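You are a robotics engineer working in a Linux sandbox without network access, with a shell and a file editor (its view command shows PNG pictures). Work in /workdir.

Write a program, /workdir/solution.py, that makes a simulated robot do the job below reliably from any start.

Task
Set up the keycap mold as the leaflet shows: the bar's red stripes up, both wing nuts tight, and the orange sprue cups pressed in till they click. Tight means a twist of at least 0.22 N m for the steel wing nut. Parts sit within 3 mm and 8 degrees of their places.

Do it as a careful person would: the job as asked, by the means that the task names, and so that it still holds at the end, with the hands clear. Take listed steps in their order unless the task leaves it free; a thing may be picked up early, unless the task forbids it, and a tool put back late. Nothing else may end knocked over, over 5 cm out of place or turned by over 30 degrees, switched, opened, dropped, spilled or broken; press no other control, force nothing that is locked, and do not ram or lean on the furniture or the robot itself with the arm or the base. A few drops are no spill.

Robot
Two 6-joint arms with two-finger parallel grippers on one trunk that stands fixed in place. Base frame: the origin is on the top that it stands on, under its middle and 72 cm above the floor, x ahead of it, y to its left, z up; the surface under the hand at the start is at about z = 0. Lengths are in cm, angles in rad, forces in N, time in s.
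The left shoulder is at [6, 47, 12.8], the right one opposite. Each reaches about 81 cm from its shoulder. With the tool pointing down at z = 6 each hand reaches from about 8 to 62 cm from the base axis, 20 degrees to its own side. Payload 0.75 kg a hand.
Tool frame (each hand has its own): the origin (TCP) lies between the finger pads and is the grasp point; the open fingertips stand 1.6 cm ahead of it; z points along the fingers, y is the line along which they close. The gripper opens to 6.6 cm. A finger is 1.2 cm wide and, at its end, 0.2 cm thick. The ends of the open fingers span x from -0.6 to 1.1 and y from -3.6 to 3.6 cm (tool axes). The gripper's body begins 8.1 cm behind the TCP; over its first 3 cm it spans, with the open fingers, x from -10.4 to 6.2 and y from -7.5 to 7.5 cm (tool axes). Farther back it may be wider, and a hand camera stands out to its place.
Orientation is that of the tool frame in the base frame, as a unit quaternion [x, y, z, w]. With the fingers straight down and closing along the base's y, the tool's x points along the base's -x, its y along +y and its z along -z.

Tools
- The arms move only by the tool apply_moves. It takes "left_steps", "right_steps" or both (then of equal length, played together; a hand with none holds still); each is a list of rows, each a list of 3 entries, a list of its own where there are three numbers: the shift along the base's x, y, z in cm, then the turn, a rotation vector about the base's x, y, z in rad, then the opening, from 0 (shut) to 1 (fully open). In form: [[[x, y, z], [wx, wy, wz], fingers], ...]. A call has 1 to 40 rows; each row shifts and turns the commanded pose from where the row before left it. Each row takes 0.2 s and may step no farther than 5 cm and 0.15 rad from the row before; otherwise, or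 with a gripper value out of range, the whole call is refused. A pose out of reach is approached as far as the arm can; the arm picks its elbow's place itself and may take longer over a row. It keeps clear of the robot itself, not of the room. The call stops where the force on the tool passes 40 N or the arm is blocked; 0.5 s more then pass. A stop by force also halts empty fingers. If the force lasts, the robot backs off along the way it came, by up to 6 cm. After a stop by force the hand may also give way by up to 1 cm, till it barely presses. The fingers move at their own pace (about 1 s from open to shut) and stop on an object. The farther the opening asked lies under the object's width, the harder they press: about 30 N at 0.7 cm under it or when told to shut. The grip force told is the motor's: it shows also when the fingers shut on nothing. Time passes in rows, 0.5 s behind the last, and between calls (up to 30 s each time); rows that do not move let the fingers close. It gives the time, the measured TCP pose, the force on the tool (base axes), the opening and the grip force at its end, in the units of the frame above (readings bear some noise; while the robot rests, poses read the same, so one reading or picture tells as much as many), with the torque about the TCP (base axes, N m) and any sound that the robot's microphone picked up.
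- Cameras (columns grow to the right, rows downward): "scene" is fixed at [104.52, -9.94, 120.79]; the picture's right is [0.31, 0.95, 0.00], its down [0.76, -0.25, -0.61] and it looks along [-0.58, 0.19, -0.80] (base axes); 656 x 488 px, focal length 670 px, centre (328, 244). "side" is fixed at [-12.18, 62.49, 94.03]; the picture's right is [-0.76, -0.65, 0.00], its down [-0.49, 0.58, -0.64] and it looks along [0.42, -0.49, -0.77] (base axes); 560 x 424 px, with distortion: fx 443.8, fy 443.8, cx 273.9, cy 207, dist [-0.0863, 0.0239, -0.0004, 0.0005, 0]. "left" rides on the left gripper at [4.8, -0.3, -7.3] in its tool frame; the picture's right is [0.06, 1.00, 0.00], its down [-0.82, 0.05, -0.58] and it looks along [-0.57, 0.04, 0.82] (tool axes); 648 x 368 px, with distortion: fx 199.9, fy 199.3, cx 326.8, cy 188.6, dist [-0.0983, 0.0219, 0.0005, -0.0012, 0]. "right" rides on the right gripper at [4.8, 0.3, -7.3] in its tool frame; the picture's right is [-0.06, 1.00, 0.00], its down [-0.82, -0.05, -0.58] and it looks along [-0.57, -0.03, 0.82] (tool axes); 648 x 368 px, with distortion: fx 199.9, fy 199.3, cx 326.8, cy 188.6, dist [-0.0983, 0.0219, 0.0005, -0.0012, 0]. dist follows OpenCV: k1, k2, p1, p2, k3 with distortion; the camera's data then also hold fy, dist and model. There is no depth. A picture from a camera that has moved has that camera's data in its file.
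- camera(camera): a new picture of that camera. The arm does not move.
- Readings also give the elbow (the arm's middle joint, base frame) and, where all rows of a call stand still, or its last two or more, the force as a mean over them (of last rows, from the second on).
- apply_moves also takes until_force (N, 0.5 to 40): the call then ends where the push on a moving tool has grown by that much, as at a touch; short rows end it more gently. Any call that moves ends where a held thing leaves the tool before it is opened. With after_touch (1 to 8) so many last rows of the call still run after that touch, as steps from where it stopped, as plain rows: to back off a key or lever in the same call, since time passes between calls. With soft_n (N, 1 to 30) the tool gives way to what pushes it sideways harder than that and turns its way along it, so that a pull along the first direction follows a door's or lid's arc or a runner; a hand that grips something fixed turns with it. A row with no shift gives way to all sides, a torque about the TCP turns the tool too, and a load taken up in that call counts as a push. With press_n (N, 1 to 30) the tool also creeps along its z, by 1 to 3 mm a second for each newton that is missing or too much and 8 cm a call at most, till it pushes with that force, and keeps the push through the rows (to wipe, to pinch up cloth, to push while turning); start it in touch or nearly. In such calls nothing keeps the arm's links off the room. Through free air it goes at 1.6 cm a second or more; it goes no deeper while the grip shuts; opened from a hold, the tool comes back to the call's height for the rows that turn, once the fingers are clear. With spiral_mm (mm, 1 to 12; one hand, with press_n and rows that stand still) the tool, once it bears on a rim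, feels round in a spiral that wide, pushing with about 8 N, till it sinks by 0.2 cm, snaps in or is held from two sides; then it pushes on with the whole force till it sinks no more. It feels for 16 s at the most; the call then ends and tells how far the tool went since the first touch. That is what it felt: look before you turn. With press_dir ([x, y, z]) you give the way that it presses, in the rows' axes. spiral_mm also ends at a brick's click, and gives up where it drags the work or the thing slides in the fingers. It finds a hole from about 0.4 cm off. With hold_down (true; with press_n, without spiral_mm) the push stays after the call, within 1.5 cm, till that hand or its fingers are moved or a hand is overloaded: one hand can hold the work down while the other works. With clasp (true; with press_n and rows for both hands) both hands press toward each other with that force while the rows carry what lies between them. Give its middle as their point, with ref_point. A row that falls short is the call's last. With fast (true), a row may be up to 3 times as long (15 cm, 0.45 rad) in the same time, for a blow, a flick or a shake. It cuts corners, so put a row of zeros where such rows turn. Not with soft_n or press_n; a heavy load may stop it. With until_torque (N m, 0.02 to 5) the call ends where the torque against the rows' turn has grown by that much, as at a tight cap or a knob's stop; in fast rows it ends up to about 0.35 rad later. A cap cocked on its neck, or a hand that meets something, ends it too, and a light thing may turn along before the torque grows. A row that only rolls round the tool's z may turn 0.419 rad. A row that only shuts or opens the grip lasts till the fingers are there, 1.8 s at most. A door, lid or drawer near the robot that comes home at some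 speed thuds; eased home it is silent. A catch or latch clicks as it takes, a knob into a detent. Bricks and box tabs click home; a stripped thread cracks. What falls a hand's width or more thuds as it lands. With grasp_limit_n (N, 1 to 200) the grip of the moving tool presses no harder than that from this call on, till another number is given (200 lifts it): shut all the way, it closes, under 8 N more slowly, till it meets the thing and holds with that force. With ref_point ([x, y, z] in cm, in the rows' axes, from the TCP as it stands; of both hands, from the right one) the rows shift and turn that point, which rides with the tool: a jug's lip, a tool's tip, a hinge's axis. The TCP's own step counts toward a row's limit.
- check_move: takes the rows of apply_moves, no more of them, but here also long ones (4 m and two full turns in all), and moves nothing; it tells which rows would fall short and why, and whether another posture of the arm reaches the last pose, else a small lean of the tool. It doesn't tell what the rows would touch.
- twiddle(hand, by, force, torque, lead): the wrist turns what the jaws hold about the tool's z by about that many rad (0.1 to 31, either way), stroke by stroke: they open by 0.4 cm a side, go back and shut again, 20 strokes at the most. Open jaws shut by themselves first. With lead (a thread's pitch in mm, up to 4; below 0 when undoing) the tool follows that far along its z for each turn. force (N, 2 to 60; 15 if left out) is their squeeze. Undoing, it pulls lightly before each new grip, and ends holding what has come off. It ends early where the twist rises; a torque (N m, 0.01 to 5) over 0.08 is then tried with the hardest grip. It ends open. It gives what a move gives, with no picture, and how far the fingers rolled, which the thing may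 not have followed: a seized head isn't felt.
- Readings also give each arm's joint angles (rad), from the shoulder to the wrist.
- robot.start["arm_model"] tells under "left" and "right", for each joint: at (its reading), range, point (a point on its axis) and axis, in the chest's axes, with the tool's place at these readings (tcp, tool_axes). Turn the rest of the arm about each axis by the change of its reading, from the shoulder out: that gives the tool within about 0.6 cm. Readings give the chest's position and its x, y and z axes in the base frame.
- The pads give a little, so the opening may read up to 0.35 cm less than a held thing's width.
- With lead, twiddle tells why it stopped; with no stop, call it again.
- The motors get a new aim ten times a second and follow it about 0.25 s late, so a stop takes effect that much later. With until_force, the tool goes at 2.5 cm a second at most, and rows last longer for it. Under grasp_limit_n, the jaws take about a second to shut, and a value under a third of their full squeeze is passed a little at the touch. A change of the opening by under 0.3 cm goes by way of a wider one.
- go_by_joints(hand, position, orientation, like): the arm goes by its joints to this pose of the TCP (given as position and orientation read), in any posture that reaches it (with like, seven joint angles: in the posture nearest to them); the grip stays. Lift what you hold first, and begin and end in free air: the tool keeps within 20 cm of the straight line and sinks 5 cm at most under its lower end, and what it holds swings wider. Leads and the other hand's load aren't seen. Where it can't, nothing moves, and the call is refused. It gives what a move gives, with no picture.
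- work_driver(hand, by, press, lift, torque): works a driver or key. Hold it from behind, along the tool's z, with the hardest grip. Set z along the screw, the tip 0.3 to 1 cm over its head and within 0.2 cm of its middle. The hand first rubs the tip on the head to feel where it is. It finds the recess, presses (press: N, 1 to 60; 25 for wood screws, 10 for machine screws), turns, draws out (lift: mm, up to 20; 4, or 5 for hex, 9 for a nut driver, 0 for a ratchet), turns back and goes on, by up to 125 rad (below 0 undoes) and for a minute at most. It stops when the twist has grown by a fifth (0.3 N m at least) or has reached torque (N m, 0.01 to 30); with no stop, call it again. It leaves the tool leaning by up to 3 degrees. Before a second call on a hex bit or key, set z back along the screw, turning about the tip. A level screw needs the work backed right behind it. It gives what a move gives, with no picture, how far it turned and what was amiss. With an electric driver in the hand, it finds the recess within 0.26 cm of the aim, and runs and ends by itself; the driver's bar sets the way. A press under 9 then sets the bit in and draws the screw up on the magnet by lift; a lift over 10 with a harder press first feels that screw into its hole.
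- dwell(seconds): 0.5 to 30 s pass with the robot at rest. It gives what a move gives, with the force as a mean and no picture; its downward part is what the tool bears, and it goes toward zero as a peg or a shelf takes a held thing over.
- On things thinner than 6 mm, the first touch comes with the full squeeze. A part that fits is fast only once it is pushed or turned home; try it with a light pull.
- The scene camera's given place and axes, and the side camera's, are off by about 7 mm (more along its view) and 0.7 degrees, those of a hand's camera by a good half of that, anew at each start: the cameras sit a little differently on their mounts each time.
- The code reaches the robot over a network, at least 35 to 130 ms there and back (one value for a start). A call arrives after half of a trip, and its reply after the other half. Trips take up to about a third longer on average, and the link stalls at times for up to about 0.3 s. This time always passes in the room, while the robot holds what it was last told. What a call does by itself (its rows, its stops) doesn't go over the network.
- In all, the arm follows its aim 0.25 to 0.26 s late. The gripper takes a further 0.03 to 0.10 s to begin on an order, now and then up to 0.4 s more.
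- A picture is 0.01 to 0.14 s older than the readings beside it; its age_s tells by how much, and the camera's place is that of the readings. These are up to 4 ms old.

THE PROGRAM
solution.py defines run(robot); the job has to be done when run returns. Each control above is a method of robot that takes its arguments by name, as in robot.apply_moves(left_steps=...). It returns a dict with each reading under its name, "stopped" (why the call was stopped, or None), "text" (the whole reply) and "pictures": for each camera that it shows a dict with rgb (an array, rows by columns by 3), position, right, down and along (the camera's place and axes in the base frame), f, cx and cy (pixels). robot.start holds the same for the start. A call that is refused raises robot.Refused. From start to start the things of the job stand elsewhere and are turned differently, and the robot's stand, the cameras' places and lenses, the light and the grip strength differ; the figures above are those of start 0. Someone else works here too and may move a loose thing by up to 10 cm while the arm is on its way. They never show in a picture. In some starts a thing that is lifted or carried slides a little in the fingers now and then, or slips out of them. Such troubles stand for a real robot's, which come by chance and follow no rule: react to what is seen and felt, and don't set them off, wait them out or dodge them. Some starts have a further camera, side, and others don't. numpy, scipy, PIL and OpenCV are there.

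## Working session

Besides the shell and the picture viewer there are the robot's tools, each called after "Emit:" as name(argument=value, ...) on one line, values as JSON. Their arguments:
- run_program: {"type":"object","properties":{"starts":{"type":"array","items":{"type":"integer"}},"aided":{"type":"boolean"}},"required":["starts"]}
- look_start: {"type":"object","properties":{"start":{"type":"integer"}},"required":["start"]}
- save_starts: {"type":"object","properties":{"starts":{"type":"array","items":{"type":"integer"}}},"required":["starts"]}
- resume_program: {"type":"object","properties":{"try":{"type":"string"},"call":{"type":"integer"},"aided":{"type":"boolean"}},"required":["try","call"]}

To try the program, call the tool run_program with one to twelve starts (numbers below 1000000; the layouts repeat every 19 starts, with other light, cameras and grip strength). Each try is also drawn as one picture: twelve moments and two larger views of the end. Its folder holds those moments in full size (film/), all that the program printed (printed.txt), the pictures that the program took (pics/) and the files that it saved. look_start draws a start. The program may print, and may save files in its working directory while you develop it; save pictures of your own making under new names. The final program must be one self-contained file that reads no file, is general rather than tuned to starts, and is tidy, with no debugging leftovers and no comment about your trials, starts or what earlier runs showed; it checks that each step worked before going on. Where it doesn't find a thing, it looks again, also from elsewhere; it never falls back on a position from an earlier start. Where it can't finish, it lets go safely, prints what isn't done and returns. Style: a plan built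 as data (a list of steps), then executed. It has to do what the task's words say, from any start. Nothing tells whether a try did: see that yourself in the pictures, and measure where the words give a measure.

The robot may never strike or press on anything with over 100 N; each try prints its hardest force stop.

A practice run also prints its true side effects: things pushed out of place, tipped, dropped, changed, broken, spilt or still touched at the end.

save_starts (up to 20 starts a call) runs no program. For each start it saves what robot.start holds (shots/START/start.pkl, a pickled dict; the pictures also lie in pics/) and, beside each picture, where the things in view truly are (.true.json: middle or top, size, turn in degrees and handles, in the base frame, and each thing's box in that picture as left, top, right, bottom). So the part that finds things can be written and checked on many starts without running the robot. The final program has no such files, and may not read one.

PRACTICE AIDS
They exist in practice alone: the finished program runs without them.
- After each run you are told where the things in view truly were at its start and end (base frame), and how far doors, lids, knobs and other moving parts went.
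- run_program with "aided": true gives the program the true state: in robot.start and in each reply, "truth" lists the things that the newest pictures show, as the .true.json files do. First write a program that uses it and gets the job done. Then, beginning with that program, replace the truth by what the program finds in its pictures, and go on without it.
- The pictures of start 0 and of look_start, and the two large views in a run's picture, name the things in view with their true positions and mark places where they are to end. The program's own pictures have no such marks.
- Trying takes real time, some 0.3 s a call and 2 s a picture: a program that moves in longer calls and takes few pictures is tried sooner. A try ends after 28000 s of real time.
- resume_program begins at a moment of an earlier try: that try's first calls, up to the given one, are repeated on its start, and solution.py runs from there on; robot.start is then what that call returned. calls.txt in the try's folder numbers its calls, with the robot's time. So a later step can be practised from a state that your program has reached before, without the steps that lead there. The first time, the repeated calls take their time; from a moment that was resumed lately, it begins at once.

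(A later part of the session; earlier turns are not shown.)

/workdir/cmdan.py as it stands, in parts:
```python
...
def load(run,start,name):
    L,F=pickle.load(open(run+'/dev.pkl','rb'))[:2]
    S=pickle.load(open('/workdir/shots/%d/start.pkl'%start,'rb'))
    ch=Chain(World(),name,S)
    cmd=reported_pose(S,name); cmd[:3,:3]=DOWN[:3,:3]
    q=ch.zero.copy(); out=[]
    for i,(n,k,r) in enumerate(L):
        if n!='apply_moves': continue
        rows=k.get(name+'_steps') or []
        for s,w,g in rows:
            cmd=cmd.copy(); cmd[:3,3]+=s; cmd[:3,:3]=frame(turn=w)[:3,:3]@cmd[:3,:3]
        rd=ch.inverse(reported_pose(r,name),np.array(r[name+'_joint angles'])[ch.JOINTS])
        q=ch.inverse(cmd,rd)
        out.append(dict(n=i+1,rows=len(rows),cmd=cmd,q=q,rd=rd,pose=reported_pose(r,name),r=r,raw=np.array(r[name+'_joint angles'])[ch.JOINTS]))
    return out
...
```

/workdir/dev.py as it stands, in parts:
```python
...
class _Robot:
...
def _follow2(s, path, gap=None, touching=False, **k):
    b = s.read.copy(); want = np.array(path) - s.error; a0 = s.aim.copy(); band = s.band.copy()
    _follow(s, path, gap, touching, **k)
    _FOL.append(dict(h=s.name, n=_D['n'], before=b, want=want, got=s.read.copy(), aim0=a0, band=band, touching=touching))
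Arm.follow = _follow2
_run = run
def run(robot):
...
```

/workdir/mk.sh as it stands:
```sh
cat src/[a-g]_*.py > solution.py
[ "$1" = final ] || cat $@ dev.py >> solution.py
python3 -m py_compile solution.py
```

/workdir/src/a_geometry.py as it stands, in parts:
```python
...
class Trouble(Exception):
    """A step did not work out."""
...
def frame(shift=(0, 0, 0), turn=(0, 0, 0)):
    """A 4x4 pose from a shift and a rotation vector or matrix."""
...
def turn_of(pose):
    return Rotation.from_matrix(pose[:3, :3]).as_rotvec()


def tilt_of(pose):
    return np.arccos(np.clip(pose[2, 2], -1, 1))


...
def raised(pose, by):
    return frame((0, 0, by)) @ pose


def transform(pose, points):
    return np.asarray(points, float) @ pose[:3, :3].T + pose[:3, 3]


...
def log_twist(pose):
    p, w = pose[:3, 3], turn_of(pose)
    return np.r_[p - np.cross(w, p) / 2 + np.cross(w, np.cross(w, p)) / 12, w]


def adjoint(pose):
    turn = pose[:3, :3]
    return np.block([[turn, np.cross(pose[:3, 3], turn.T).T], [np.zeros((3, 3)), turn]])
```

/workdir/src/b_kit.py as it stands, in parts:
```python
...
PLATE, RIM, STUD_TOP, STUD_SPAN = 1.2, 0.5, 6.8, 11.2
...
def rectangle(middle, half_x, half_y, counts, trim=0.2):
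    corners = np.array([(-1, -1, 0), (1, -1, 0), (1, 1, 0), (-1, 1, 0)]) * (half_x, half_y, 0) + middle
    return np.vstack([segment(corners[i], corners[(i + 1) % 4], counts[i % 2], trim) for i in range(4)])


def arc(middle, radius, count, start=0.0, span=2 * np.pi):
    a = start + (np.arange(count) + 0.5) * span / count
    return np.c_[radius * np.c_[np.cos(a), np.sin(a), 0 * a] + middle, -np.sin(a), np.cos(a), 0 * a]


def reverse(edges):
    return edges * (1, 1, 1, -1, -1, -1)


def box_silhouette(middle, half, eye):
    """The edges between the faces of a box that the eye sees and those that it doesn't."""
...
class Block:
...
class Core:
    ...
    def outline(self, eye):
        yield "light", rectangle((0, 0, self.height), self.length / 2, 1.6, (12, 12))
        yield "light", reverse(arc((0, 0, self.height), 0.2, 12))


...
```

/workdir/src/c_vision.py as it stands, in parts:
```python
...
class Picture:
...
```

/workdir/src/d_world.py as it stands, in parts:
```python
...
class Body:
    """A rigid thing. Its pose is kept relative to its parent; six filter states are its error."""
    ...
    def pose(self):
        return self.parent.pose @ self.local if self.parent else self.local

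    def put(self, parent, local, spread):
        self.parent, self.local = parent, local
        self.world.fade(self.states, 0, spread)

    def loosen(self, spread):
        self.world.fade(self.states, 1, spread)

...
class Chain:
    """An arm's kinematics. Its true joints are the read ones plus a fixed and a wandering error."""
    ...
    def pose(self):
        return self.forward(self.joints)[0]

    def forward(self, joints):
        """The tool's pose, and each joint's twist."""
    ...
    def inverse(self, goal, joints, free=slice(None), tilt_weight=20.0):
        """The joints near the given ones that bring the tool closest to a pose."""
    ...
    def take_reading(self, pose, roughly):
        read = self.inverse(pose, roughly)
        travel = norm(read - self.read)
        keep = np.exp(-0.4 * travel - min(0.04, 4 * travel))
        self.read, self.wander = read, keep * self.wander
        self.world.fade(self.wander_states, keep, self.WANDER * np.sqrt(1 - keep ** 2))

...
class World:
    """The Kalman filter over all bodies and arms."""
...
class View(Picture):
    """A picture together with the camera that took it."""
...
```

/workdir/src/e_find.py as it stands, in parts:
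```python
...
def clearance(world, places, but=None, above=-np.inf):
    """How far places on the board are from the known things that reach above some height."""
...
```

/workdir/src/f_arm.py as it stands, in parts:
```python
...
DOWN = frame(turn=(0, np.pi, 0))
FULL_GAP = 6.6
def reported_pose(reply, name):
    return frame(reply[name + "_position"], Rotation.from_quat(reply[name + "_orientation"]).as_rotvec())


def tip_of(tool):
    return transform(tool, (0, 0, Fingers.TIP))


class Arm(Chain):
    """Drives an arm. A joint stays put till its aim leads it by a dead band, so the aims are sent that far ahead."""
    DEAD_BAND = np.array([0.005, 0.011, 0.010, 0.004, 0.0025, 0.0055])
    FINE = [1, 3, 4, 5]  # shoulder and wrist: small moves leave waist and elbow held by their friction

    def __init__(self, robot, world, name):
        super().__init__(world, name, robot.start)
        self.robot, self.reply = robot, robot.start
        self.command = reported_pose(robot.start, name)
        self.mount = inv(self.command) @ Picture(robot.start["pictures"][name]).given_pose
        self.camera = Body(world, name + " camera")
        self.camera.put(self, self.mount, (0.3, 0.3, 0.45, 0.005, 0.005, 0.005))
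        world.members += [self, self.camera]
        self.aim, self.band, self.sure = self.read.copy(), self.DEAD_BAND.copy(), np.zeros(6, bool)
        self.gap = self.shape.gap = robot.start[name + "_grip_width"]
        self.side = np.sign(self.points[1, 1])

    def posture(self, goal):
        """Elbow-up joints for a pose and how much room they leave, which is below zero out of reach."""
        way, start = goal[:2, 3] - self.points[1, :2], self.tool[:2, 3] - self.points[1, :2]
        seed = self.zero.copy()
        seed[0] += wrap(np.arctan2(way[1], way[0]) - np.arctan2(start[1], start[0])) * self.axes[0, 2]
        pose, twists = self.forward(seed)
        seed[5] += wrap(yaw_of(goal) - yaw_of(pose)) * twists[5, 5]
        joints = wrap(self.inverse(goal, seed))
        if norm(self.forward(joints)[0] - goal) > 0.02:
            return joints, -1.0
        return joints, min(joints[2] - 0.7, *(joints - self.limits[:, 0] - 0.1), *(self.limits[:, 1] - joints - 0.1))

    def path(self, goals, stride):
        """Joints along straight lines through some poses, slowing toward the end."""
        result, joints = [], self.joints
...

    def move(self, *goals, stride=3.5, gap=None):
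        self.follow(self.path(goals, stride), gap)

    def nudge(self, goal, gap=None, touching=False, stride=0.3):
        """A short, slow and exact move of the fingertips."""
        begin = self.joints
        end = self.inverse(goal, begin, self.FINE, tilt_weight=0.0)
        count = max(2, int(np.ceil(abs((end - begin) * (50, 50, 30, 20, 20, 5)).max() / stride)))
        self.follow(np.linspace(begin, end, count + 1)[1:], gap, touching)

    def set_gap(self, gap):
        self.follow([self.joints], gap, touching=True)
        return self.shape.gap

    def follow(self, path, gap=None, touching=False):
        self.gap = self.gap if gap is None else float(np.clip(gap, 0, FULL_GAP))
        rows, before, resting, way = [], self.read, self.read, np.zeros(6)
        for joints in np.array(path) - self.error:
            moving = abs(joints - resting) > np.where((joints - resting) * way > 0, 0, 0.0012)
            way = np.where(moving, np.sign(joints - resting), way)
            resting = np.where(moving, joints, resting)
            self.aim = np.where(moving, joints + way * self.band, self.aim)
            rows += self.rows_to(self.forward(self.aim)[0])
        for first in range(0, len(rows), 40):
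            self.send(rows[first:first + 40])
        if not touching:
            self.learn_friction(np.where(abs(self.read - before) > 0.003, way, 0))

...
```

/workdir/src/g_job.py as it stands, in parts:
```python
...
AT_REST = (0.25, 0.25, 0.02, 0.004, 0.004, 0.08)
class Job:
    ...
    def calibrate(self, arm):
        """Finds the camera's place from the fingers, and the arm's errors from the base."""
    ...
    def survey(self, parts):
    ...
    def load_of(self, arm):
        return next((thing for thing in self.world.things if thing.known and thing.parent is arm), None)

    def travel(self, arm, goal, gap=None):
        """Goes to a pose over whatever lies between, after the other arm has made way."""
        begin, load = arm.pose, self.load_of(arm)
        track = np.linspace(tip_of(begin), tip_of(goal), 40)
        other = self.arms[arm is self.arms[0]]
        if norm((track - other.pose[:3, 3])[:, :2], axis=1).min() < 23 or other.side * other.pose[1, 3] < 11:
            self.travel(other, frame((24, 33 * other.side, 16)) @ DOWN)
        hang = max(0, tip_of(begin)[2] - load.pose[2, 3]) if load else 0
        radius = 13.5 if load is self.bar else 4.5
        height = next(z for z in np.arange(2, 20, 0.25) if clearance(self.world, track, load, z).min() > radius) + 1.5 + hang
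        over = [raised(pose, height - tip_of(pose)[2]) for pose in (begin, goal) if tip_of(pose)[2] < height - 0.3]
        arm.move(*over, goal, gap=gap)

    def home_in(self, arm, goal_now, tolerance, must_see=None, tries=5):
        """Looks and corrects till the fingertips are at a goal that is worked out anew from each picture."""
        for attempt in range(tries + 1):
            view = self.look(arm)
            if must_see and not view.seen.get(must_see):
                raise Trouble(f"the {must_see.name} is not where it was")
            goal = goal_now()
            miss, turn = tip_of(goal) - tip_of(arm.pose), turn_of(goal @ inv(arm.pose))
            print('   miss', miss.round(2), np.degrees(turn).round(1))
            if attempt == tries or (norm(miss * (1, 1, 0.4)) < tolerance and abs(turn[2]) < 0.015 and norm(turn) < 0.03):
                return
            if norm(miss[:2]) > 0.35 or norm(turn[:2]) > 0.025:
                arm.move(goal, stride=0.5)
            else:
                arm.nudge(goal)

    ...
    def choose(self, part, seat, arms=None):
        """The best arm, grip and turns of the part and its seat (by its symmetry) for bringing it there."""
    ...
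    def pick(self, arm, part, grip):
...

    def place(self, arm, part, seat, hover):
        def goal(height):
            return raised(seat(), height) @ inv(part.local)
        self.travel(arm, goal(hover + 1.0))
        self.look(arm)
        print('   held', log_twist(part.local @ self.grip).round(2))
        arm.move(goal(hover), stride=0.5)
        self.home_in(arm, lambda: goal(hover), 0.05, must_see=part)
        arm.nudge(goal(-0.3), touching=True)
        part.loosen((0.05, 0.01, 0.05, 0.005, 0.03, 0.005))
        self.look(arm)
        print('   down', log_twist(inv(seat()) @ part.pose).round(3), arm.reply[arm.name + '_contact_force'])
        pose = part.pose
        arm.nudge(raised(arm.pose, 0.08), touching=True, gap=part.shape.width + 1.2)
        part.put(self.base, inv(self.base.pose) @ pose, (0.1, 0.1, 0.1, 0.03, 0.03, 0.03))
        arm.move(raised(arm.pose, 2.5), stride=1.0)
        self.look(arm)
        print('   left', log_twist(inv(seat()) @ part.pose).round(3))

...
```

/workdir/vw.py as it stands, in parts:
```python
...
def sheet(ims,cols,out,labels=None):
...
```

```bash
cd /workdir; cat > t9.py <<'E'
from cmdan import *
s=4
for name in ('left',):
    o=[e for e in load('runs/004_start%d'%s,s,name) if e['rows']]
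    for a,b in zip(o,o[1:]):
        dq=(b['q']-a['q'])*1000; dr=(b['rd']-a['rd'])*1000; dw=(b['raw']-a['raw'])*1000; ld=(b['q']-b['rd'])*1000
        print('%3d %2d'%(b['n'],b['rows']),' | '.join('%7.1f %7.1f %5.0f L%6.1f'%(dq[j],dr[j],dw[j],ld[j]) for j in (0,3,4,5)))
E
python3 t9.py
```

```text
  5  3   -11.9    -1.9    -2 L  -5.5 |    16.9    14.5    12 L   2.3 |   -19.0   -21.2   -22 L -38.3 |    23.8    27.6    28 L   7.3
  9  8  -444.5  -445.6  -445 L  -4.3 |    17.2    18.0    18 L   1.5 |  -164.4  -164.8  -161 L -37.8 |  -469.3  -465.1  -464 L   3.1
 13 16    94.1    86.1    84 L   3.6 |   147.6   137.6   141 L  11.5 |  -436.5  -433.6  -436 L -40.7 | -1548.6 -1528.8 -1532 L -16.7
 15  5     8.0     4.1     7 L   7.5 |     0.9    10.8     5 L   1.5 |  -127.6  -122.7  -124 L -45.6 |    -4.6   -24.0   -18 L   2.7
 17  2    -0.0     1.5     0 L   6.0 |     0.1    -2.5     2 L   4.1 |    -1.1    -2.4    -2 L -44.3 |    -3.6    -0.2    -5 L  -0.7
 19  2     0.0    -1.3     0 L   7.3 |     0.1     2.0     0 L   2.1 |    -6.9    -9.2    -7 L -42.1 |     1.4    -3.5     0 L   4.1
 21  2     0.0     1.5     2 L   5.8 |     0.1    -2.5    -3 L   4.7 |    -3.3    -2.7    -5 L -42.6 |     3.0     2.9     5 L   4.2
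 23  2     0.1     0.3     0 L   5.5 |    -0.0     4.2     5 L   0.5 |    -6.7    -7.2    -7 L -42.1 |     5.3     1.4     0 L   8.1
 25  1     0.0     0.4     0 L   5.1 |    -0.0    -3.5    -4 L   4.0 |     0.0     1.9     2 L -43.9 |     0.0     4.3     2 L   3.8
 27 16   432.3   441.4   441 L  -4.1 |   -86.7   -85.2   -85 L   2.5 |   428.4   415.1   415 L -30.6 |   468.4   470.1   469 L   2.1
 29  2   -18.3   -18.6   -19 L  -3.8 |   -21.2   -15.8   -14 L  -2.9 |   -20.5   -12.2   -14 L -38.9 |    18.2    15.2    14 L   5.1
 31  2    13.8     5.8     7 L   4.2 |    17.5    10.0     7 L   4.7 |    -9.9   -18.5   -14 L -30.2 |   -20.0   -11.3    -7 L  -3.6
 33  2    -0.0     1.0     0 L   3.2 |     8.8     7.8     9 L   5.6 |     8.4    -2.9    -3 L -18.9 |    -6.2    -4.7    -7 L  -5.1
 35  2    -0.0     0.9     0 L   2.3 |   -10.9    -0.8     1 L  -4.4 |    -0.0     4.5     1 L -23.5 |    -0.1    -8.5   -10 L   3.4
 37  2     0.1     0.8     2 L   1.6 |    -0.8    -2.1    -5 L  -3.2 |   -11.2    -6.5    -5 L -28.1 |    10.1    -0.3     3 L  13.7
 39  2     0.0    -0.2     0 L   1.8 |    -4.6    -1.7     0 L  -6.1 |     9.7     1.6     2 L -20.0 |     5.0     6.1     6 L  12.7
 41  3     0.1     0.4     0 L   1.5 |    -0.6    -2.6    -2 L  -4.0 |   -18.5   -18.6   -19 L -19.9 |     2.7     5.8     5 L   9.6
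 43  2    -0.0     0.6     0 L   0.9 |     0.0    -7.3    -7 L   3.3 |     0.1     9.1     8 L -28.9 |    -0.0     3.3     2 L   6.2
 44  4     0.0     0.3     0 L   0.6 |    -8.8    -2.6    -3 L  -2.9 |    76.2    69.2    72 L -21.8 |     9.2    10.1    10 L   5.3
 46 17  -434.7  -430.0  -428 L  -4.1 |   -45.4   -45.3   -46 L  -3.0 |  -244.2  -220.1  -222 L -45.9 |  -400.9  -408.8  -407 L  13.2
 48  6    13.8     2.7     2 L   6.9 |   -10.2    -4.6    -7 L  -8.5 |  -146.1  -150.2  -148 L -41.8 |    14.2     7.6     7 L  19.8
 50  3    -0.1     1.4     0 L   5.4 |     0.2    -2.8     0 L  -5.5 |    -4.9    -6.6    -9 L -40.0 |    -4.3     3.1     0 L  12.4
 52  2    -0.0    -0.9     0 L   6.3 |     0.1     2.5     0 L  -7.9 |    -8.9    -1.8    -2 L -47.1 |    -1.9    -2.6     0 L  13.1
 54  2     0.0     1.5     0 L   4.8 |     1.6    -2.6     0 L  -3.7 |    -4.5    -0.8    -1 L -50.9 |     1.3     3.3     0 L  11.1
 56  2    -0.0    -0.6     0 L   5.3 |     0.1    -3.8    -3 L   0.1 |    -5.1    -7.8    -7 L -48.1 |    -0.9    -0.8     0 L  11.1
 58  3     6.5     3.9     5 L   7.9 |   -15.3   -12.4   -14 L  -2.7 |    22.8    17.0    19 L -42.4 |    17.8    14.9    18 L  14.0
 60  1    -0.0     0.9     0 L   7.0 |     0.0     2.5     3 L  -5.3 |     0.0     2.7     2 L -45.1 |    -0.0     2.1     0 L  11.9
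 61 16   397.8   403.8   405 L   0.9 |    21.7    16.5    18 L  -0.0 |   439.9   429.7   429 L -34.9 |   375.5   380.3   379 L   7.1
 63  2   -13.6    -4.2    -5 L  -8.4 |   -18.2   -11.9   -14 L  -6.4 |   -23.2   -24.0   -28 L -34.1 |   -23.6   -15.4   -11 L  -1.0
 65  2     0.3    -2.9    -2 L  -5.2 |    14.7     7.9     7 L   0.4 |     6.2    -4.5    -2 L -23.4 |    20.9     3.1     2 L  16.7
 67  2     0.0    -0.0     0 L  -5.1 |     4.8     0.7     2 L   4.5 |    -0.0     5.9     7 L -29.4 |     0.0     8.3     9 L   8.4
 69  2    -0.2    -0.3     0 L  -5.1 |     1.8     5.8     5 L   0.5 |   -12.2    -6.0    -7 L -35.5 |   -19.1   -10.5   -11 L  -0.1
 71  2     0.2    -0.7     0 L  -4.2 |    -0.5     3.1     3 L  -3.2 |    -1.6    -8.6    -7 L -28.5 |    15.0     3.9     5 L  11.0
 73  2    -0.2     0.2    -2 L  -4.6 |   -11.7    -9.2    -8 L  -5.7 |     8.5     6.2     6 L -26.2 |   -13.9    -2.6    -5 L  -0.4
 75  5     0.1    -0.2     0 L  -4.2 |    13.6     9.6     8 L  -1.6 |   -15.4   -12.8   -14 L -28.8 |     0.2    -9.3    -7 L   9.1
 77  2    -0.0     0.1     0 L  -4.3 |     0.1    -1.3     0 L  -0.3 |    -0.2     2.8     5 L -31.8 |    -0.0     3.3     0 L   5.7
 78  4    -0.0    -0.6     0 L  -3.7 |     0.1     0.1    -1 L  -0.3 |    72.9    69.3    68 L -28.3 |    -0.2    -1.5     2 L   7.0
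 80 13  -109.3  -111.6  -113 L  -1.4 |   -18.3   -15.8   -14 L  -2.7 |  -325.3  -312.1  -314 L -41.6 |   -33.3   -34.2   -37 L   7.8
 82  6    10.4     3.6     5 L   5.5 |     9.3     4.4     1 L   2.1 |  -121.3  -122.3  -121 L -40.6 |    21.0    17.7    19 L  11.1
 84  2    -0.4     1.4     0 L   3.8 |     0.7     0.2     4 L   2.7 |    -5.9    -6.0    -7 L -40.5 |   -21.2   -10.1   -12 L   0.0
 86  1    -0.0     0.3     0 L   3.4 |     0.0     2.5     2 L   0.2 |     0.0    -2.2     0 L -38.3 |    -0.0    -5.6    -5 L   5.6
 87 12    49.8    46.1    49 L   7.2 |     0.7     6.1     5 L  -5.2 |   282.4   270.4   269 L -26.2 |   -26.3   -31.9   -28 L  11.3
 89  2     4.2     4.3     2 L   7.1 |    -5.2    -6.4    -5 L  -4.0 |   -33.3   -24.6   -23 L -35.0 |    21.9    17.9    16 L  15.3
 91  2    -0.1     2.0     3 L   5.0 |    14.0     7.0     7 L   3.1 |    16.6     9.2     7 L -27.7 |   -11.4    -1.0    -2 L   4.8
 93  2     0.1     0.9     2 L   4.2 |   -17.5   -10.2   -13 L  -4.2 |   -20.6   -14.9   -12 L -33.4 |    14.9     5.2     5 L  14.5
 95  2     0.0     0.1     0 L   4.1 |     8.4     3.8     6 L   0.4 |    15.5     5.8     5 L -23.7 |    -0.1     5.6     6 L   8.8
 97  2    -0.1     0.6     0 L   3.4 |    -8.0    -5.9    -6 L  -1.7 |     6.4     7.9     9 L -25.2 |    -8.2    -1.1     0 L   1.8
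 99  2     0.0     0.0     0 L   3.4 |     6.1     3.6     4 L   0.9 |    -6.9     0.3    -2 L -32.3 |    -0.4    -4.3    -6 L   5.6
101  5    -0.1    -0.4     0 L   3.8 |    -5.7    -0.0    -2 L  -4.8 |   -16.2   -14.6   -13 L -33.9 |    -1.7    -3.6    -3 L   7.5
103  2     0.0     0.1     0 L   3.7 |    -0.1    -2.8    -2 L  -2.1 |    -0.5     0.6    -2 L -34.9 |     0.0    -1.5     0 L   9.0
104  4    -0.0    -0.1     0 L   3.8 |     0.0     0.9     0 L  -3.0 |    79.4    65.2    68 L -20.8 |    -0.1     3.4     2 L   5.5
106 18  -410.8  -402.5  -405 L  -4.5 |   -11.2   -13.7   -12 L  -0.5 |   159.8   175.2   173 L -36.1 |  1181.6  1172.0  1172 L  15.1
```

```bash
cd /workdir; cat > t8.py <<'E'
from cmdan import *
from scipy.optimize import least_squares
np.set_printoptions(precision=2,suppress=True,linewidth=200)
def prep(run,s,name):
    L,F=pickle.load(open(run+'/dev.pkl','rb'))[:2]
    S=pickle.load(open('shots/%d/start.pkl'%s,'rb'))
    ch=Chain(World(),name,S)
    cmd=reported_pose(S,name); cmd[:3,:3]=DOWN[:3,:3]; cmd[2,3]+=0.85
    q=ch.zero.copy(); Q=[];JI=[];LV=[];obs=[]
    for i,(n,k,r) in enumerate(L):
        if n!='apply_moves': continue
        rows=k.get(name+'_steps') or []
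        for s_,w,g in rows:
            cmd=cmd.copy(); cmd[:3,3]+=s_; cmd[:3,:3]=frame(turn=w)[:3,:3]@cmd[:3,:3]
            q=ch.inverse(cmd,q); pose,tw=ch.forward(q)
            Q.append(q); JI.append(inv(adjoint(frame(-pose[:3,3]))@tw)[:,:3])
            lv=[(adjoint(frame(-transform(pose,p)))@tw)[2] for p in ((0,0,0),(0,0,-10),(10,0,0))]
            LV.append(lv)
        if rows:
            rd=ch.inverse(reported_pose(r,name),np.array(r[name+'_joint angles'])[ch.JOINTS])
            obs.append((len(Q)-1,rd,abs(r[name+'_contact_force'][2])<4,i+1,len(rows)))
    return dict(Q=np.array(Q),JI=np.array(JI),LV=np.array(LV),obs=obs,q0=ch.zero)
R=[prep('runs/004_start%d'%s,s,n) for s in (1,2,4) for n in ('left','right')]
def sim(d,off,P):
    LV=d['LV']; lev=LV[:,0]+(LV[:,1]-LV[:,0])*1.2
    cmd=d['Q']*1000+d['JI']@off*1000
    sag=lev*P[:6]; sag[:,1]+=P[6]*lev[:,2]
    band=P[7:13]+0*lev; band[:,1]+=P[13]*abs(lev[:,1]); sag[:,4]+=P[14]
    lo,hi=cmd-sag-band,cmd-sag+band
    q=d['q0']*1000; out=[]
    for a,b in zip(lo,hi):
        q=np.minimum(np.maximum(q,a),b); out.append(q)
    return np.array([(rd*1000-out[i])*ok for i,rd,ok,_,_ in d['obs']])
P0=np.array([0,.4,.3,0,0,0,0, 4,1,6.5,3,2,4,.25,0])
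def res(x): return np.r_[np.concatenate([sim(d,x[3*i:3*i+3],x[18:]).ravel() for i,d in enumerate(R)]),(x[18:]-P0)*0.1]
r=least_squares(res,np.r_[np.zeros(18),P0],loss='soft_l1',f_scale=2,diff_step=1e-3,x_scale='jac',max_nfev=30)
print(r.x[:18].reshape(6,3)); print(r.x[18:]); P=r.x[18:]
for i,d in enumerate(R):
    e=sim(d,r.x[3*i:3*i+3],P); print(i,'mean',e.mean(0),'std',e.std(0))
    r2=least_squares(lambda x:np.r_[sim(d,x[:3],x[3:]).ravel(),(x[3:]-P)*np.r_[[5]*7,[.5]*6,5,.5]],np.r_[r.x[3*i:3*i+3],P],loss='soft_l1',f_scale=2,max_nfev=30)
    print('    ',r2.x, sim(d,r2.x[:3],r2.x[3:]).std(0))
E
time python3 t8.py
```

```text
[[ 0.16  0.14  0.22]
 [ 0.02 -0.03 -0.08]
 [ 0.11  0.05  0.03]
 [ 0.04 -0.08 -0.23]
 [ 0.06  0.16  0.26]
 [ 0.06 -0.09 -0.22]]
[ 0.    0.61  0.3  -0.67  0.87 -3.46 -0.3   3.33  1.32  5.54  2.43  2.37  5.41  0.24 -0.51]
0 mean [ 4.32 -0.1   0.45  1.68  0.49 -6.2 ] std [2.54 2.73 3.25 2.41 2.95 3.7 ]
     [ 0.21  0.15  0.14 -0.    0.71  0.3  -0.95  1.   -3.46 -0.51  0.02  2.63  5.26  3.25  2.51  6.28  0.22 -3.27] [4.2  2.68 3.3  2.45 2.96 3.82]
1 mean [ 0.46  0.05  0.28  0.56  0.35 -1.3 ] std [2.46 2.46 3.67 3.17 3.42 4.33]
     [ 0.02 -0.01 -0.07  0.    0.57  0.35 -0.39  0.91 -3.46 -0.26  4.64  1.15  5.44  1.68  1.85  5.67  0.26 -0.13] [1.87 2.4  3.68 3.16 3.38 4.41]
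2 mean [ 2.06 -0.07  0.31  1.06  0.21 -4.76] std [1.88 2.78 3.5  2.72 3.28 3.79]
     [ 0.2  -0.01  0.13  0.    0.56  0.57 -0.53 -0.8  -3.46 -0.29  0.83  0.53  6.09  1.94  1.49  5.18  0.24  2.55] [2.28 2.86 3.47 2.52 3.13 3.61]
3 mean [ 0.46 -0.28 -0.97  0.43 -0.99 -0.56] std [2.45 2.51 3.05 2.76 3.64 3.94]
     [ 0.   -0.11 -0.24  0.    0.49  0.19 -1.01  1.59 -3.47 -0.07  4.63  2.89  5.7   2.38  1.78  4.67  0.22 -0.05] [1.95 2.28 3.09 2.68 3.5  3.79]
4 mean [ 3.42  0.06 -0.04  1.15 -0.04 -5.02] std [2.01 2.62 4.21 2.56 3.57 4.22]
     [ 0.07  0.21  0.2   0.    0.75  0.22 -0.72  0.61 -3.46 -0.51  0.78  1.13  6.22  2.61  3.75  5.69  0.23 -2.47] [3.62 2.53 4.12 2.62 3.38 4.3 ]
5 mean [ 1.54 -0.56 -0.06  0.69 -1.3  -2.02] std [2.51 3.07 4.53 2.62 3.77 2.91]
     [ 0.05 -0.08 -0.1   0.    0.52  0.4  -0.49  0.8  -3.46 -0.24  4.13  2.15  7.1   3.05  2.65  5.67  0.13  4.2 ] [2.06 2.22 4.17 2.53 3.73 3.19]
real	0m3.044s
user	0m3.855s
sys	0m0.044s
```

```bash
cd /workdir; cat vw.py; python3 -c "
import cv2
from vw import *
ims=[cv2.imread('runs/004_start2/ov_%03d.jpg'%n)[100:600,300:1000,::-1] for n in (139,148,165,175,205,212)]
sheet(ims,2,'v/a.png',None)
"
```

```text
import cv2,numpy as np,pickle
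def sheet(ims,cols,out,labels=None):
    ims=[np.ascontiguousarray(i) for i in ims]
    H=max(i.shape[0] for i in ims);W=max(i.shape[1] for i in ims)
    ims=[cv2.copyMakeBorder(i,0,H-i.shape[0],0,W-i.shape[1],cv2.BORDER_CONSTANT) for i in ims]
    if labels:
        for i,l in zip(ims,labels):
            cv2.putText(i,str(l),(4,16),0,0.55,(0,0,0),3);cv2.putText(i,str(l),(4,16),0,0.55,(255,255,0),1)
    while len(ims)%cols: ims.append(ims[0]*0)
    cv2.imwrite(out,np.vstack([np.hstack(ims[i*cols:i*cols+cols]) for i in range(len(ims)//cols)])[:,:,::-1])
def zoom(im,x0,y0,x1,y1,k): return cv2.resize(im[y0:y1,x0:x1],None,fx=k,fy=k,interpolation=cv2.INTER_CUBIC)
```

View /workdir/v/a.png

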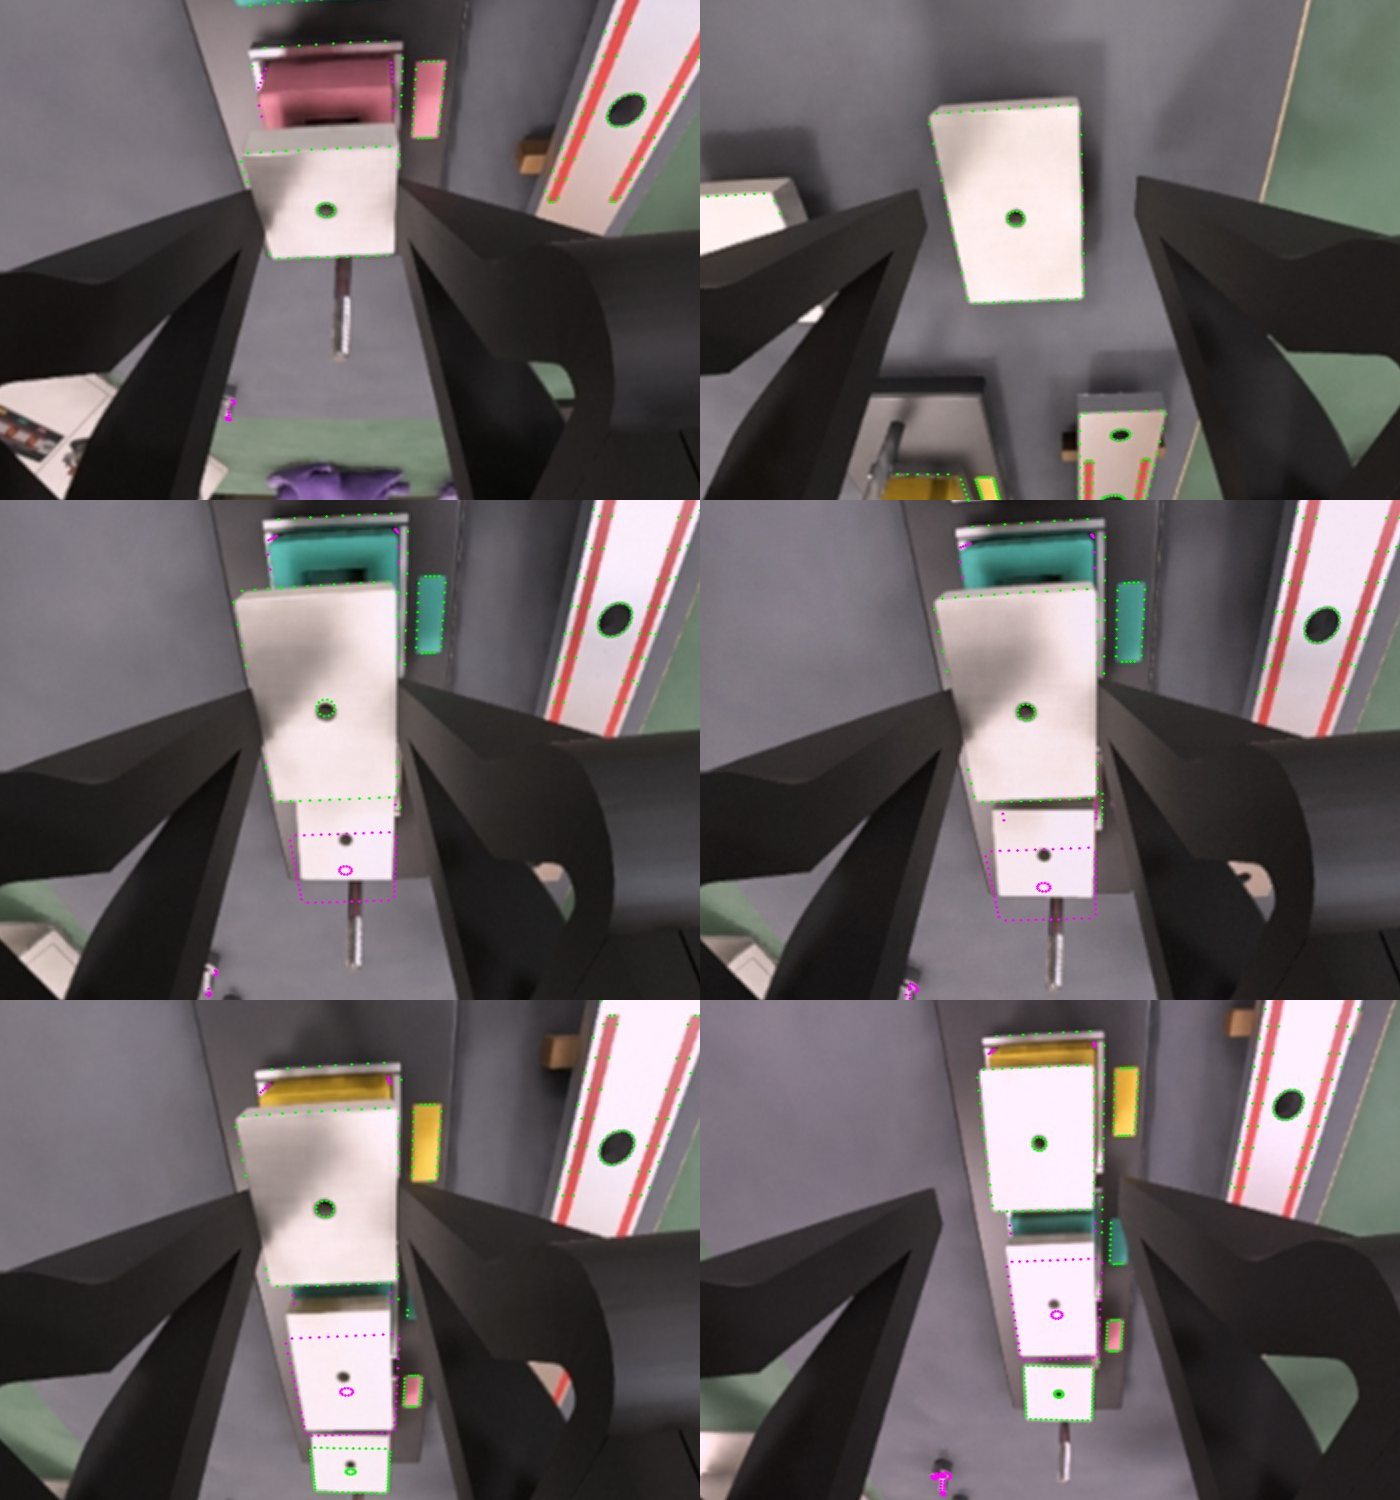

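```bash
cd /workdir; python3 - <<'E'
import re
p='src/b_kit.py'; s=open(p).read()
s=s.replace('''        yield "light", rectangle((0, 0, self.height), self.length / 2, 1.6, (12, 12))
        yield "light", reverse(arc((0, 0, self.height), 0.2, 12))
''','''        yield "light", box_silhouette(*self.solids[0], eye)
        top = rectangle((0, 0, self.height), self.length / 2, 1.6, (8, 8))
        sight = eye - top[:, :3]
        yield "light", top[np.cross(sight, top[:, 3:])[:, 2] > 0.02 * (sight ** 2).sum(1)]  # above a side in full view
        yield "light", reverse(arc((0, 0, self.height), 0.2, 12))
''')
open(p,'w').write(s)
p='src/f_arm.py'; s=open(p).read()
a=s.index('class Arm'); b=s.index('    def posture')
s=s[:a]+'''class Arm(Chain):
    """Drives an arm. Its joints sag, and stay put till their aims lead them by a dead band; the aims allow for both."""
    FINE = [1, 3, 4, 5]  # shoulder and wrist: small moves leave waist and elbow held by their friction
    LEAST_STEP = np.array([0.0015, 0.003, 0.002, 0.001, 0.001, 0.003])

    def __init__(self, robot, world, name):
        super().__init__(world, name, robot.start)
        self.robot = robot
        self.note(robot.start)
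        mount = inv(self.pose) @ Picture(robot.start["pictures"][name]).given_pose
        self.camera = Body(world, name + " camera")
        self.camera.put(self, mount, (0.3, 0.3, 0.45, 0.005, 0.005, 0.005))
        world.members += [self, self.camera]
        self.aim, self.sure = self.read + self.slack(self.read)[0], np.zeros(6, bool)
        self.gap, self.side = self.shape.gap, np.sign(self.points[1, 1])

    def slack(self, joints):
        """Each joint's sag and dead band in a posture."""
        pose, twists = self.forward(joints)
        lever = (adjoint(frame(-transform(pose, (0, 0, -12)))) @ twists)[2]
        return (1e-3 * np.array([0, 0.61 * lever[1] - 0.3 * lever[2], 0.3 * lever[2], 0, 0, 0]),
                1e-3 * np.array([4.5, 1.3 + 0.24 * abs(lever[1]), 5.7, 2.5, 2.3, 5.5]))

'''+s[b:]
a=s.index('    def follow')
s=s[:a]+'''    def follow(self, path, gap=None, touching=False, **options):
        """Goes through true joint angles; unless touching, learns from the result where the robot's aims are."""
        self.gap = self.gap if gap is None else float(np.clip(gap, 0, FULL_GAP))
        rows, resting, way = [], self.read, np.zeros(6)
        for joints in np.array(path) - self.error:
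            moving = abs(joints - resting) > np.where((joints - resting) * way > 0, 0, self.LEAST_STEP)
            way = np.where(moving, np.sign(joints - resting), way)
            resting = np.where(moving, joints, resting)
            sag, band = self.slack(resting)
            rows += self.rows_to(resting + sag + way * band)
        for first in range(0, len(rows), 40):
            self.send(rows[first:first + 40], **options)
        if not touching:
            miss = self.read - resting
            self.aim += miss * np.where(self.sure & (abs(miss) < 0.012), 0.3, 0.8)
            self.sure |= way != 0

    def rows_to(self, aim):
        begin, end = self.forward(self.aim)[0], self.forward(aim)[0]
        shift, turn = end[:3, 3] - begin[:3, 3], turn_of(end @ inv(begin))
        count = int(max(norm(shift) / 4.9, norm(turn) / 0.148)) + 1
        self.aim = aim
        return [[(shift / count).tolist(), (turn / count).tolist(), self.gap / FULL_GAP]] * count

    def send(self, rows, **options):
        self.note(self.robot.apply_moves(**{self.name + "_steps": rows}, **options))
        if self.reply["stopped"]:
            self.aim, self.sure = self.read + self.slack(self.read)[0], np.zeros(6, bool)
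            if not options:
                raise Trouble(f"the {self.name} arm was stopped: {self.reply['stopped']}")

    def note(self, reply):
        self.reply, self.shape.gap = reply, reply[self.name + "_grip_width"]
        self.take_reading(reported_pose(reply, self.name), np.array(reply[self.name + "_joint angles"])[self.JOINTS])

    def look(self):
        return View(self.robot.camera(camera=self.name)["pictures"][self.name], self.camera)


'''
open(p,'w').write(s)

p='src/g_job.py'; s=open(p).read()
a=s.index('    def travel'); b=s.index('    def home_in')
s=s[:a]+'''    def glide(self, arm, goal, gap=None):
        """Goes to a pose over whatever lies between."""
        begin, load = arm.pose, self.load_of(arm)
        track = np.linspace(tip_of(begin), tip_of(goal), 40)
        hang = max(0, tip_of(begin)[2] - load.pose[2, 3]) if load else 0
        radius = 13.5 if load is self.bar else 4.5
        height = next(z for z in np.arange(3.25, 20, 0.25) if clearance(self.world, track, load, z).min() > radius) + 1.2 + hang
        over = [raised(pose, height - tip_of(pose)[2]) for pose in (begin, goal) if tip_of(pose)[2] < height - 0.3]
        arm.move(*over, goal, gap=gap)

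    def park(self, arm):
        self.glide(arm, frame((24, 35 * arm.side, 16)) @ DOWN)

    def travel(self, arm, goal, gap=None):
        """Goes to a pose after the other arm has made way."""
        other = self.arms[arm is self.arms[0]]
        track = np.linspace(arm.pose[:2, 3], goal[:2, 3], 20)
        if norm(track - other.pose[:2, 3], axis=1).min() < 23 or other.side * other.pose[1, 3] < 11:
            self.park(other)
        self.glide(arm, goal, gap)

'''+s[b:]
a=s.index('    def place')
s=s[:a]+'''    def offset(self, part, seat):
        """A part's twist away from its seat on the base."""
        return log_twist(inv(self.base.pose @ seat) @ part.pose)

    def insert(self, arm, part, seat, entry, depth):
        """Lowers a held part by depth from the height above its seat at which it could first meet it."""
        def goal(height):
            return raised(self.base.pose @ seat, height) @ inv(part.local)

        def entered():
            part.loosen((0.05, 0.01, 0.05, 0.005, 0.03, 0.005))
            self.look(arm)
            print('   down', self.offset(part, seat).round(3), arm.reply[arm.name + '_contact_force'])
            return self.offset(part, seat)[2] < entry - 0.25
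        self.travel(arm, goal(entry + 1.4))
        part.loosen((0.2, 0.02, 0.2, 0.01, 0.06, 0.01))
        self.look(arm)
        print('   held', log_twist(part.local @ self.grip).round(2))
        for attempt in range(3):
            arm.move(goal(entry + 0.4), stride=0.5)
            self.home_in(arm, lambda: goal(entry + 0.4), 0.07, must_see=part)
            arm.nudge(goal(entry - 0.7), touching=True)
            if entered():
                break
            arm.stir(goal(entry - 0.5), 0.25)
            if entered():
                break
        else:
            raise Trouble(f"the {part.name} does not go in")
        if depth > 0.7:
            arm.move(goal(entry - depth - 0.2), stride=0.4, touching=True)
            entered()

    def release(self, arm, part, seat):
        pose = part.pose
        arm.set_gap(part.shape.width + 1.2)
        part.put(self.base, inv(self.base.pose) @ pose, (0.1, 0.1, 0.15, 0.03, 0.03, 0.03))
        arm.move(raised(arm.pose, 3), stride=1.0)
        self.look(arm)
        print('   left', self.offset(part, seat).round(3))

    def mount(self, part, seat, entry):
        self.survey([part])
        arm, grip, a, b = self.choose(part, self.base.pose @ seat)
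        self.grip = grip
        print(part.name, arm.name, np.degrees(tilt_of(grip @ DOWN)).round())
        part.put(None, part.pose @ a, AT_REST)
        self.pick(arm, part, grip)
        self.insert(arm, part, seat @ b, entry, entry)
        self.release(arm, part, seat @ b)

    def get_bearings(self):
        for arm in self.arms:
            self.calibrate(arm)
        self.survey(self.world.things)

    def plan(self):
        steps, stations = [], self.base.shape.stations
        for parts, z, entry in ((self.blocks, PLATE, RIM), (self.cores, PLATE + Block.height - Core.plug, Core.plug)):
            seats = [(parts[colour], frame((x, 0, z))) for colour, x in stations.items()]
            seats.sort(key=lambda pair: -norm((self.base.pose @ pair[1] - pair[0].pose)[:3, 3]))
            steps += [(f"seat the {part.name}", self.mount, part, seat, entry) for part, seat in seats]
        steps.append(("bar", self.mount, self.bar, frame((0, 0, 4.4)), STUD_TOP - 4.4))
        return steps

    def execute(self, step):
        name, action, *arguments = step
        for attempt in range(3):
            try:
                return action(*arguments)
            except Trouble as trouble:
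                print('TROUBLE', trouble)
                if any(self.load_of(arm) for arm in self.arms):
                    raise


def run(robot):
    job = Job(robot)
    job.get_bearings()
    for step in job.plan():
        job.execute(step)


'''
open(p,'w').write(s)
p='src/f_arm.py'; s=open(p).read()
s=s.replace('''    def move(self, *goals, stride=3.5, gap=None):
        self.follow(self.path(goals, stride), gap)
''','''    def move(self, *goals, stride=3.5, gap=None, touching=False):
        self.follow(self.path(goals, stride), gap, touching)
''')
s=s.replace('''    def set_gap(''','''    def stir(self, goal, radius):
        """Presses toward a goal while the fingertips spiral out and in again."""
        shares = np.linspace(0, 1, 32)
        offsets = radius * np.sin(np.pi * shares) * np.exp(8j * np.pi * shares)
        self.follow([self.inverse(frame((offset.real, offset.imag, 0)) @ goal, self.joints, self.FINE, tilt_weight=0.0)
                     for offset in offsets], touching=True)

    def set_gap(''')
open(p,'w').write(s)

s=open('dev.py').read()
s=s.replace("; band = s.band.copy()","").replace(" band=band,","")
a=s.index('_run = run')
s=s[:a]+'''import sys as _sys, types as _ty
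_m = _sys.modules['sol'] = _ty.ModuleType('sol')
for _n, _c in list(globals().items()):
    if isinstance(_c, type) and _c.__module__ == Trouble.__module__ and _c is not Trouble and not _n.startswith('_'): _c.__module__ = 'sol'; setattr(_m, _n, _c)
class _P(_pk.Pickler):
    def persistent_id(s, o): return 'robot' if isinstance(o, _Robot) else None
def _load(path, robot):
    u = _pk.Unpickler(open(path, 'rb')); u.persistent_load = lambda k: robot
    return u.load()
def _truth(word):
    return [(t['centre'], t['yaw'], t['tilt']) for t in _D.get('truth', []) if word in t['name']]
_execute = Job.execute
def _execute2(s, step):
    print('== STEP', step[0], 'call', _D['n'])
    r = _execute(s, step)
    _P(open('job_%03d.pkl' % _D['n'], 'wb')).dump(s)
    return r
Job.execute = _execute2
_run = run
def run(robot):
    t = _tm.time()
    try: _run(_Robot(robot))
    except Exception: print(_tb.format_exc())
    _pk.dump((_LOG, _FOL), open('dev.pkl', 'wb'))
    print(' ' * globals().get('_PAD', 3000) + 'real %.0f' % (_tm.time() - t))
'''
open('dev.py','w').write(s)
E
sh mk.sh; cat t6.py | head -40
```

```text
import pickle,time,sys,json
exec(''.join(open(f'src/{n}.py').read() for n in ['a_geometry','b_kit','c_vision','d_world','e_find']))
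np.set_printoptions(precision=2,suppress=True,linewidth=200)
rp=lambda r,h:frame(r[h+'_position'],Rotation.from_quat(r[h+'_orientation']).as_matrix())
TR=[('base',None,27.2,1.5,90),('bar',Bar(),18.7,1.5,90),('pink',Block('pink'),22.2,20.5,-86),('teal',Block('teal'),26.2,29,-89),('yel',Block('yellow'),30.2,22.5,-87),('cs',Core('pink'),29.7,-25.5,-93),('cl',Core('teal'),21.7,-18.5,-89),('cm',Core('yellow'),29.2,-17.5,-91),('n',Nut(),38.2,24.5,0),('n',Nut(),38.2,31.5,0),('c',Cup(),38.2,-22.5,0),('c',Cup(),38.2,-27.8,0),('c',Cup(),38.2,-33.1,0)]
for s in range(20):
    st=pickle.load(open(f'shots/{s}/start.pkl','rb'));t=time.time()
    w=World();V=[]
    for h in ['left','right']:
        a=Chain(w,h,st);c=Body(w,h);w.members+=[a,c]
        v=View(st['pictures'][h],c);c.put(a,inv(rp(st,h))@v.given_pose,[.3,.3,.45,.005,.005,.005]);V.append(v)
    for n,sh,*_ in TR: w.add_thing(n,sh)
    o=[]
    for v in V: assert w.observe(v,v.camera.parent)
    b=w.things[0];G=[]
    for v in V:
        if find_base(v,b): G=[v]+[u for u in V if u is not v and w.observe(u,b,.75)];break
    for p,tr in zip(w.things,TR):
        if p is not b: any(find_part(v,p) for v in G)
        if not p.known: o.append(p.name+' --');continue
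        T=level((27.2,1.5),.9,np.pi/2)@inv(b.pose)@p.pose if p is not b else b.pose
        e=min(norm(T[:2,3]-x[2:4]) for x in TR if x[0]==tr[0]);a=np.degrees(wrap(yaw_of(T)-np.radians(tr[4]),getattr(p.shape,'period',2*np.pi)))
        o.append('%s %.1f/%.0f'%(p.name,e,a))
    print(s,len(G),'%.1fs'%(time.time()-t),' | '.join(o))
```

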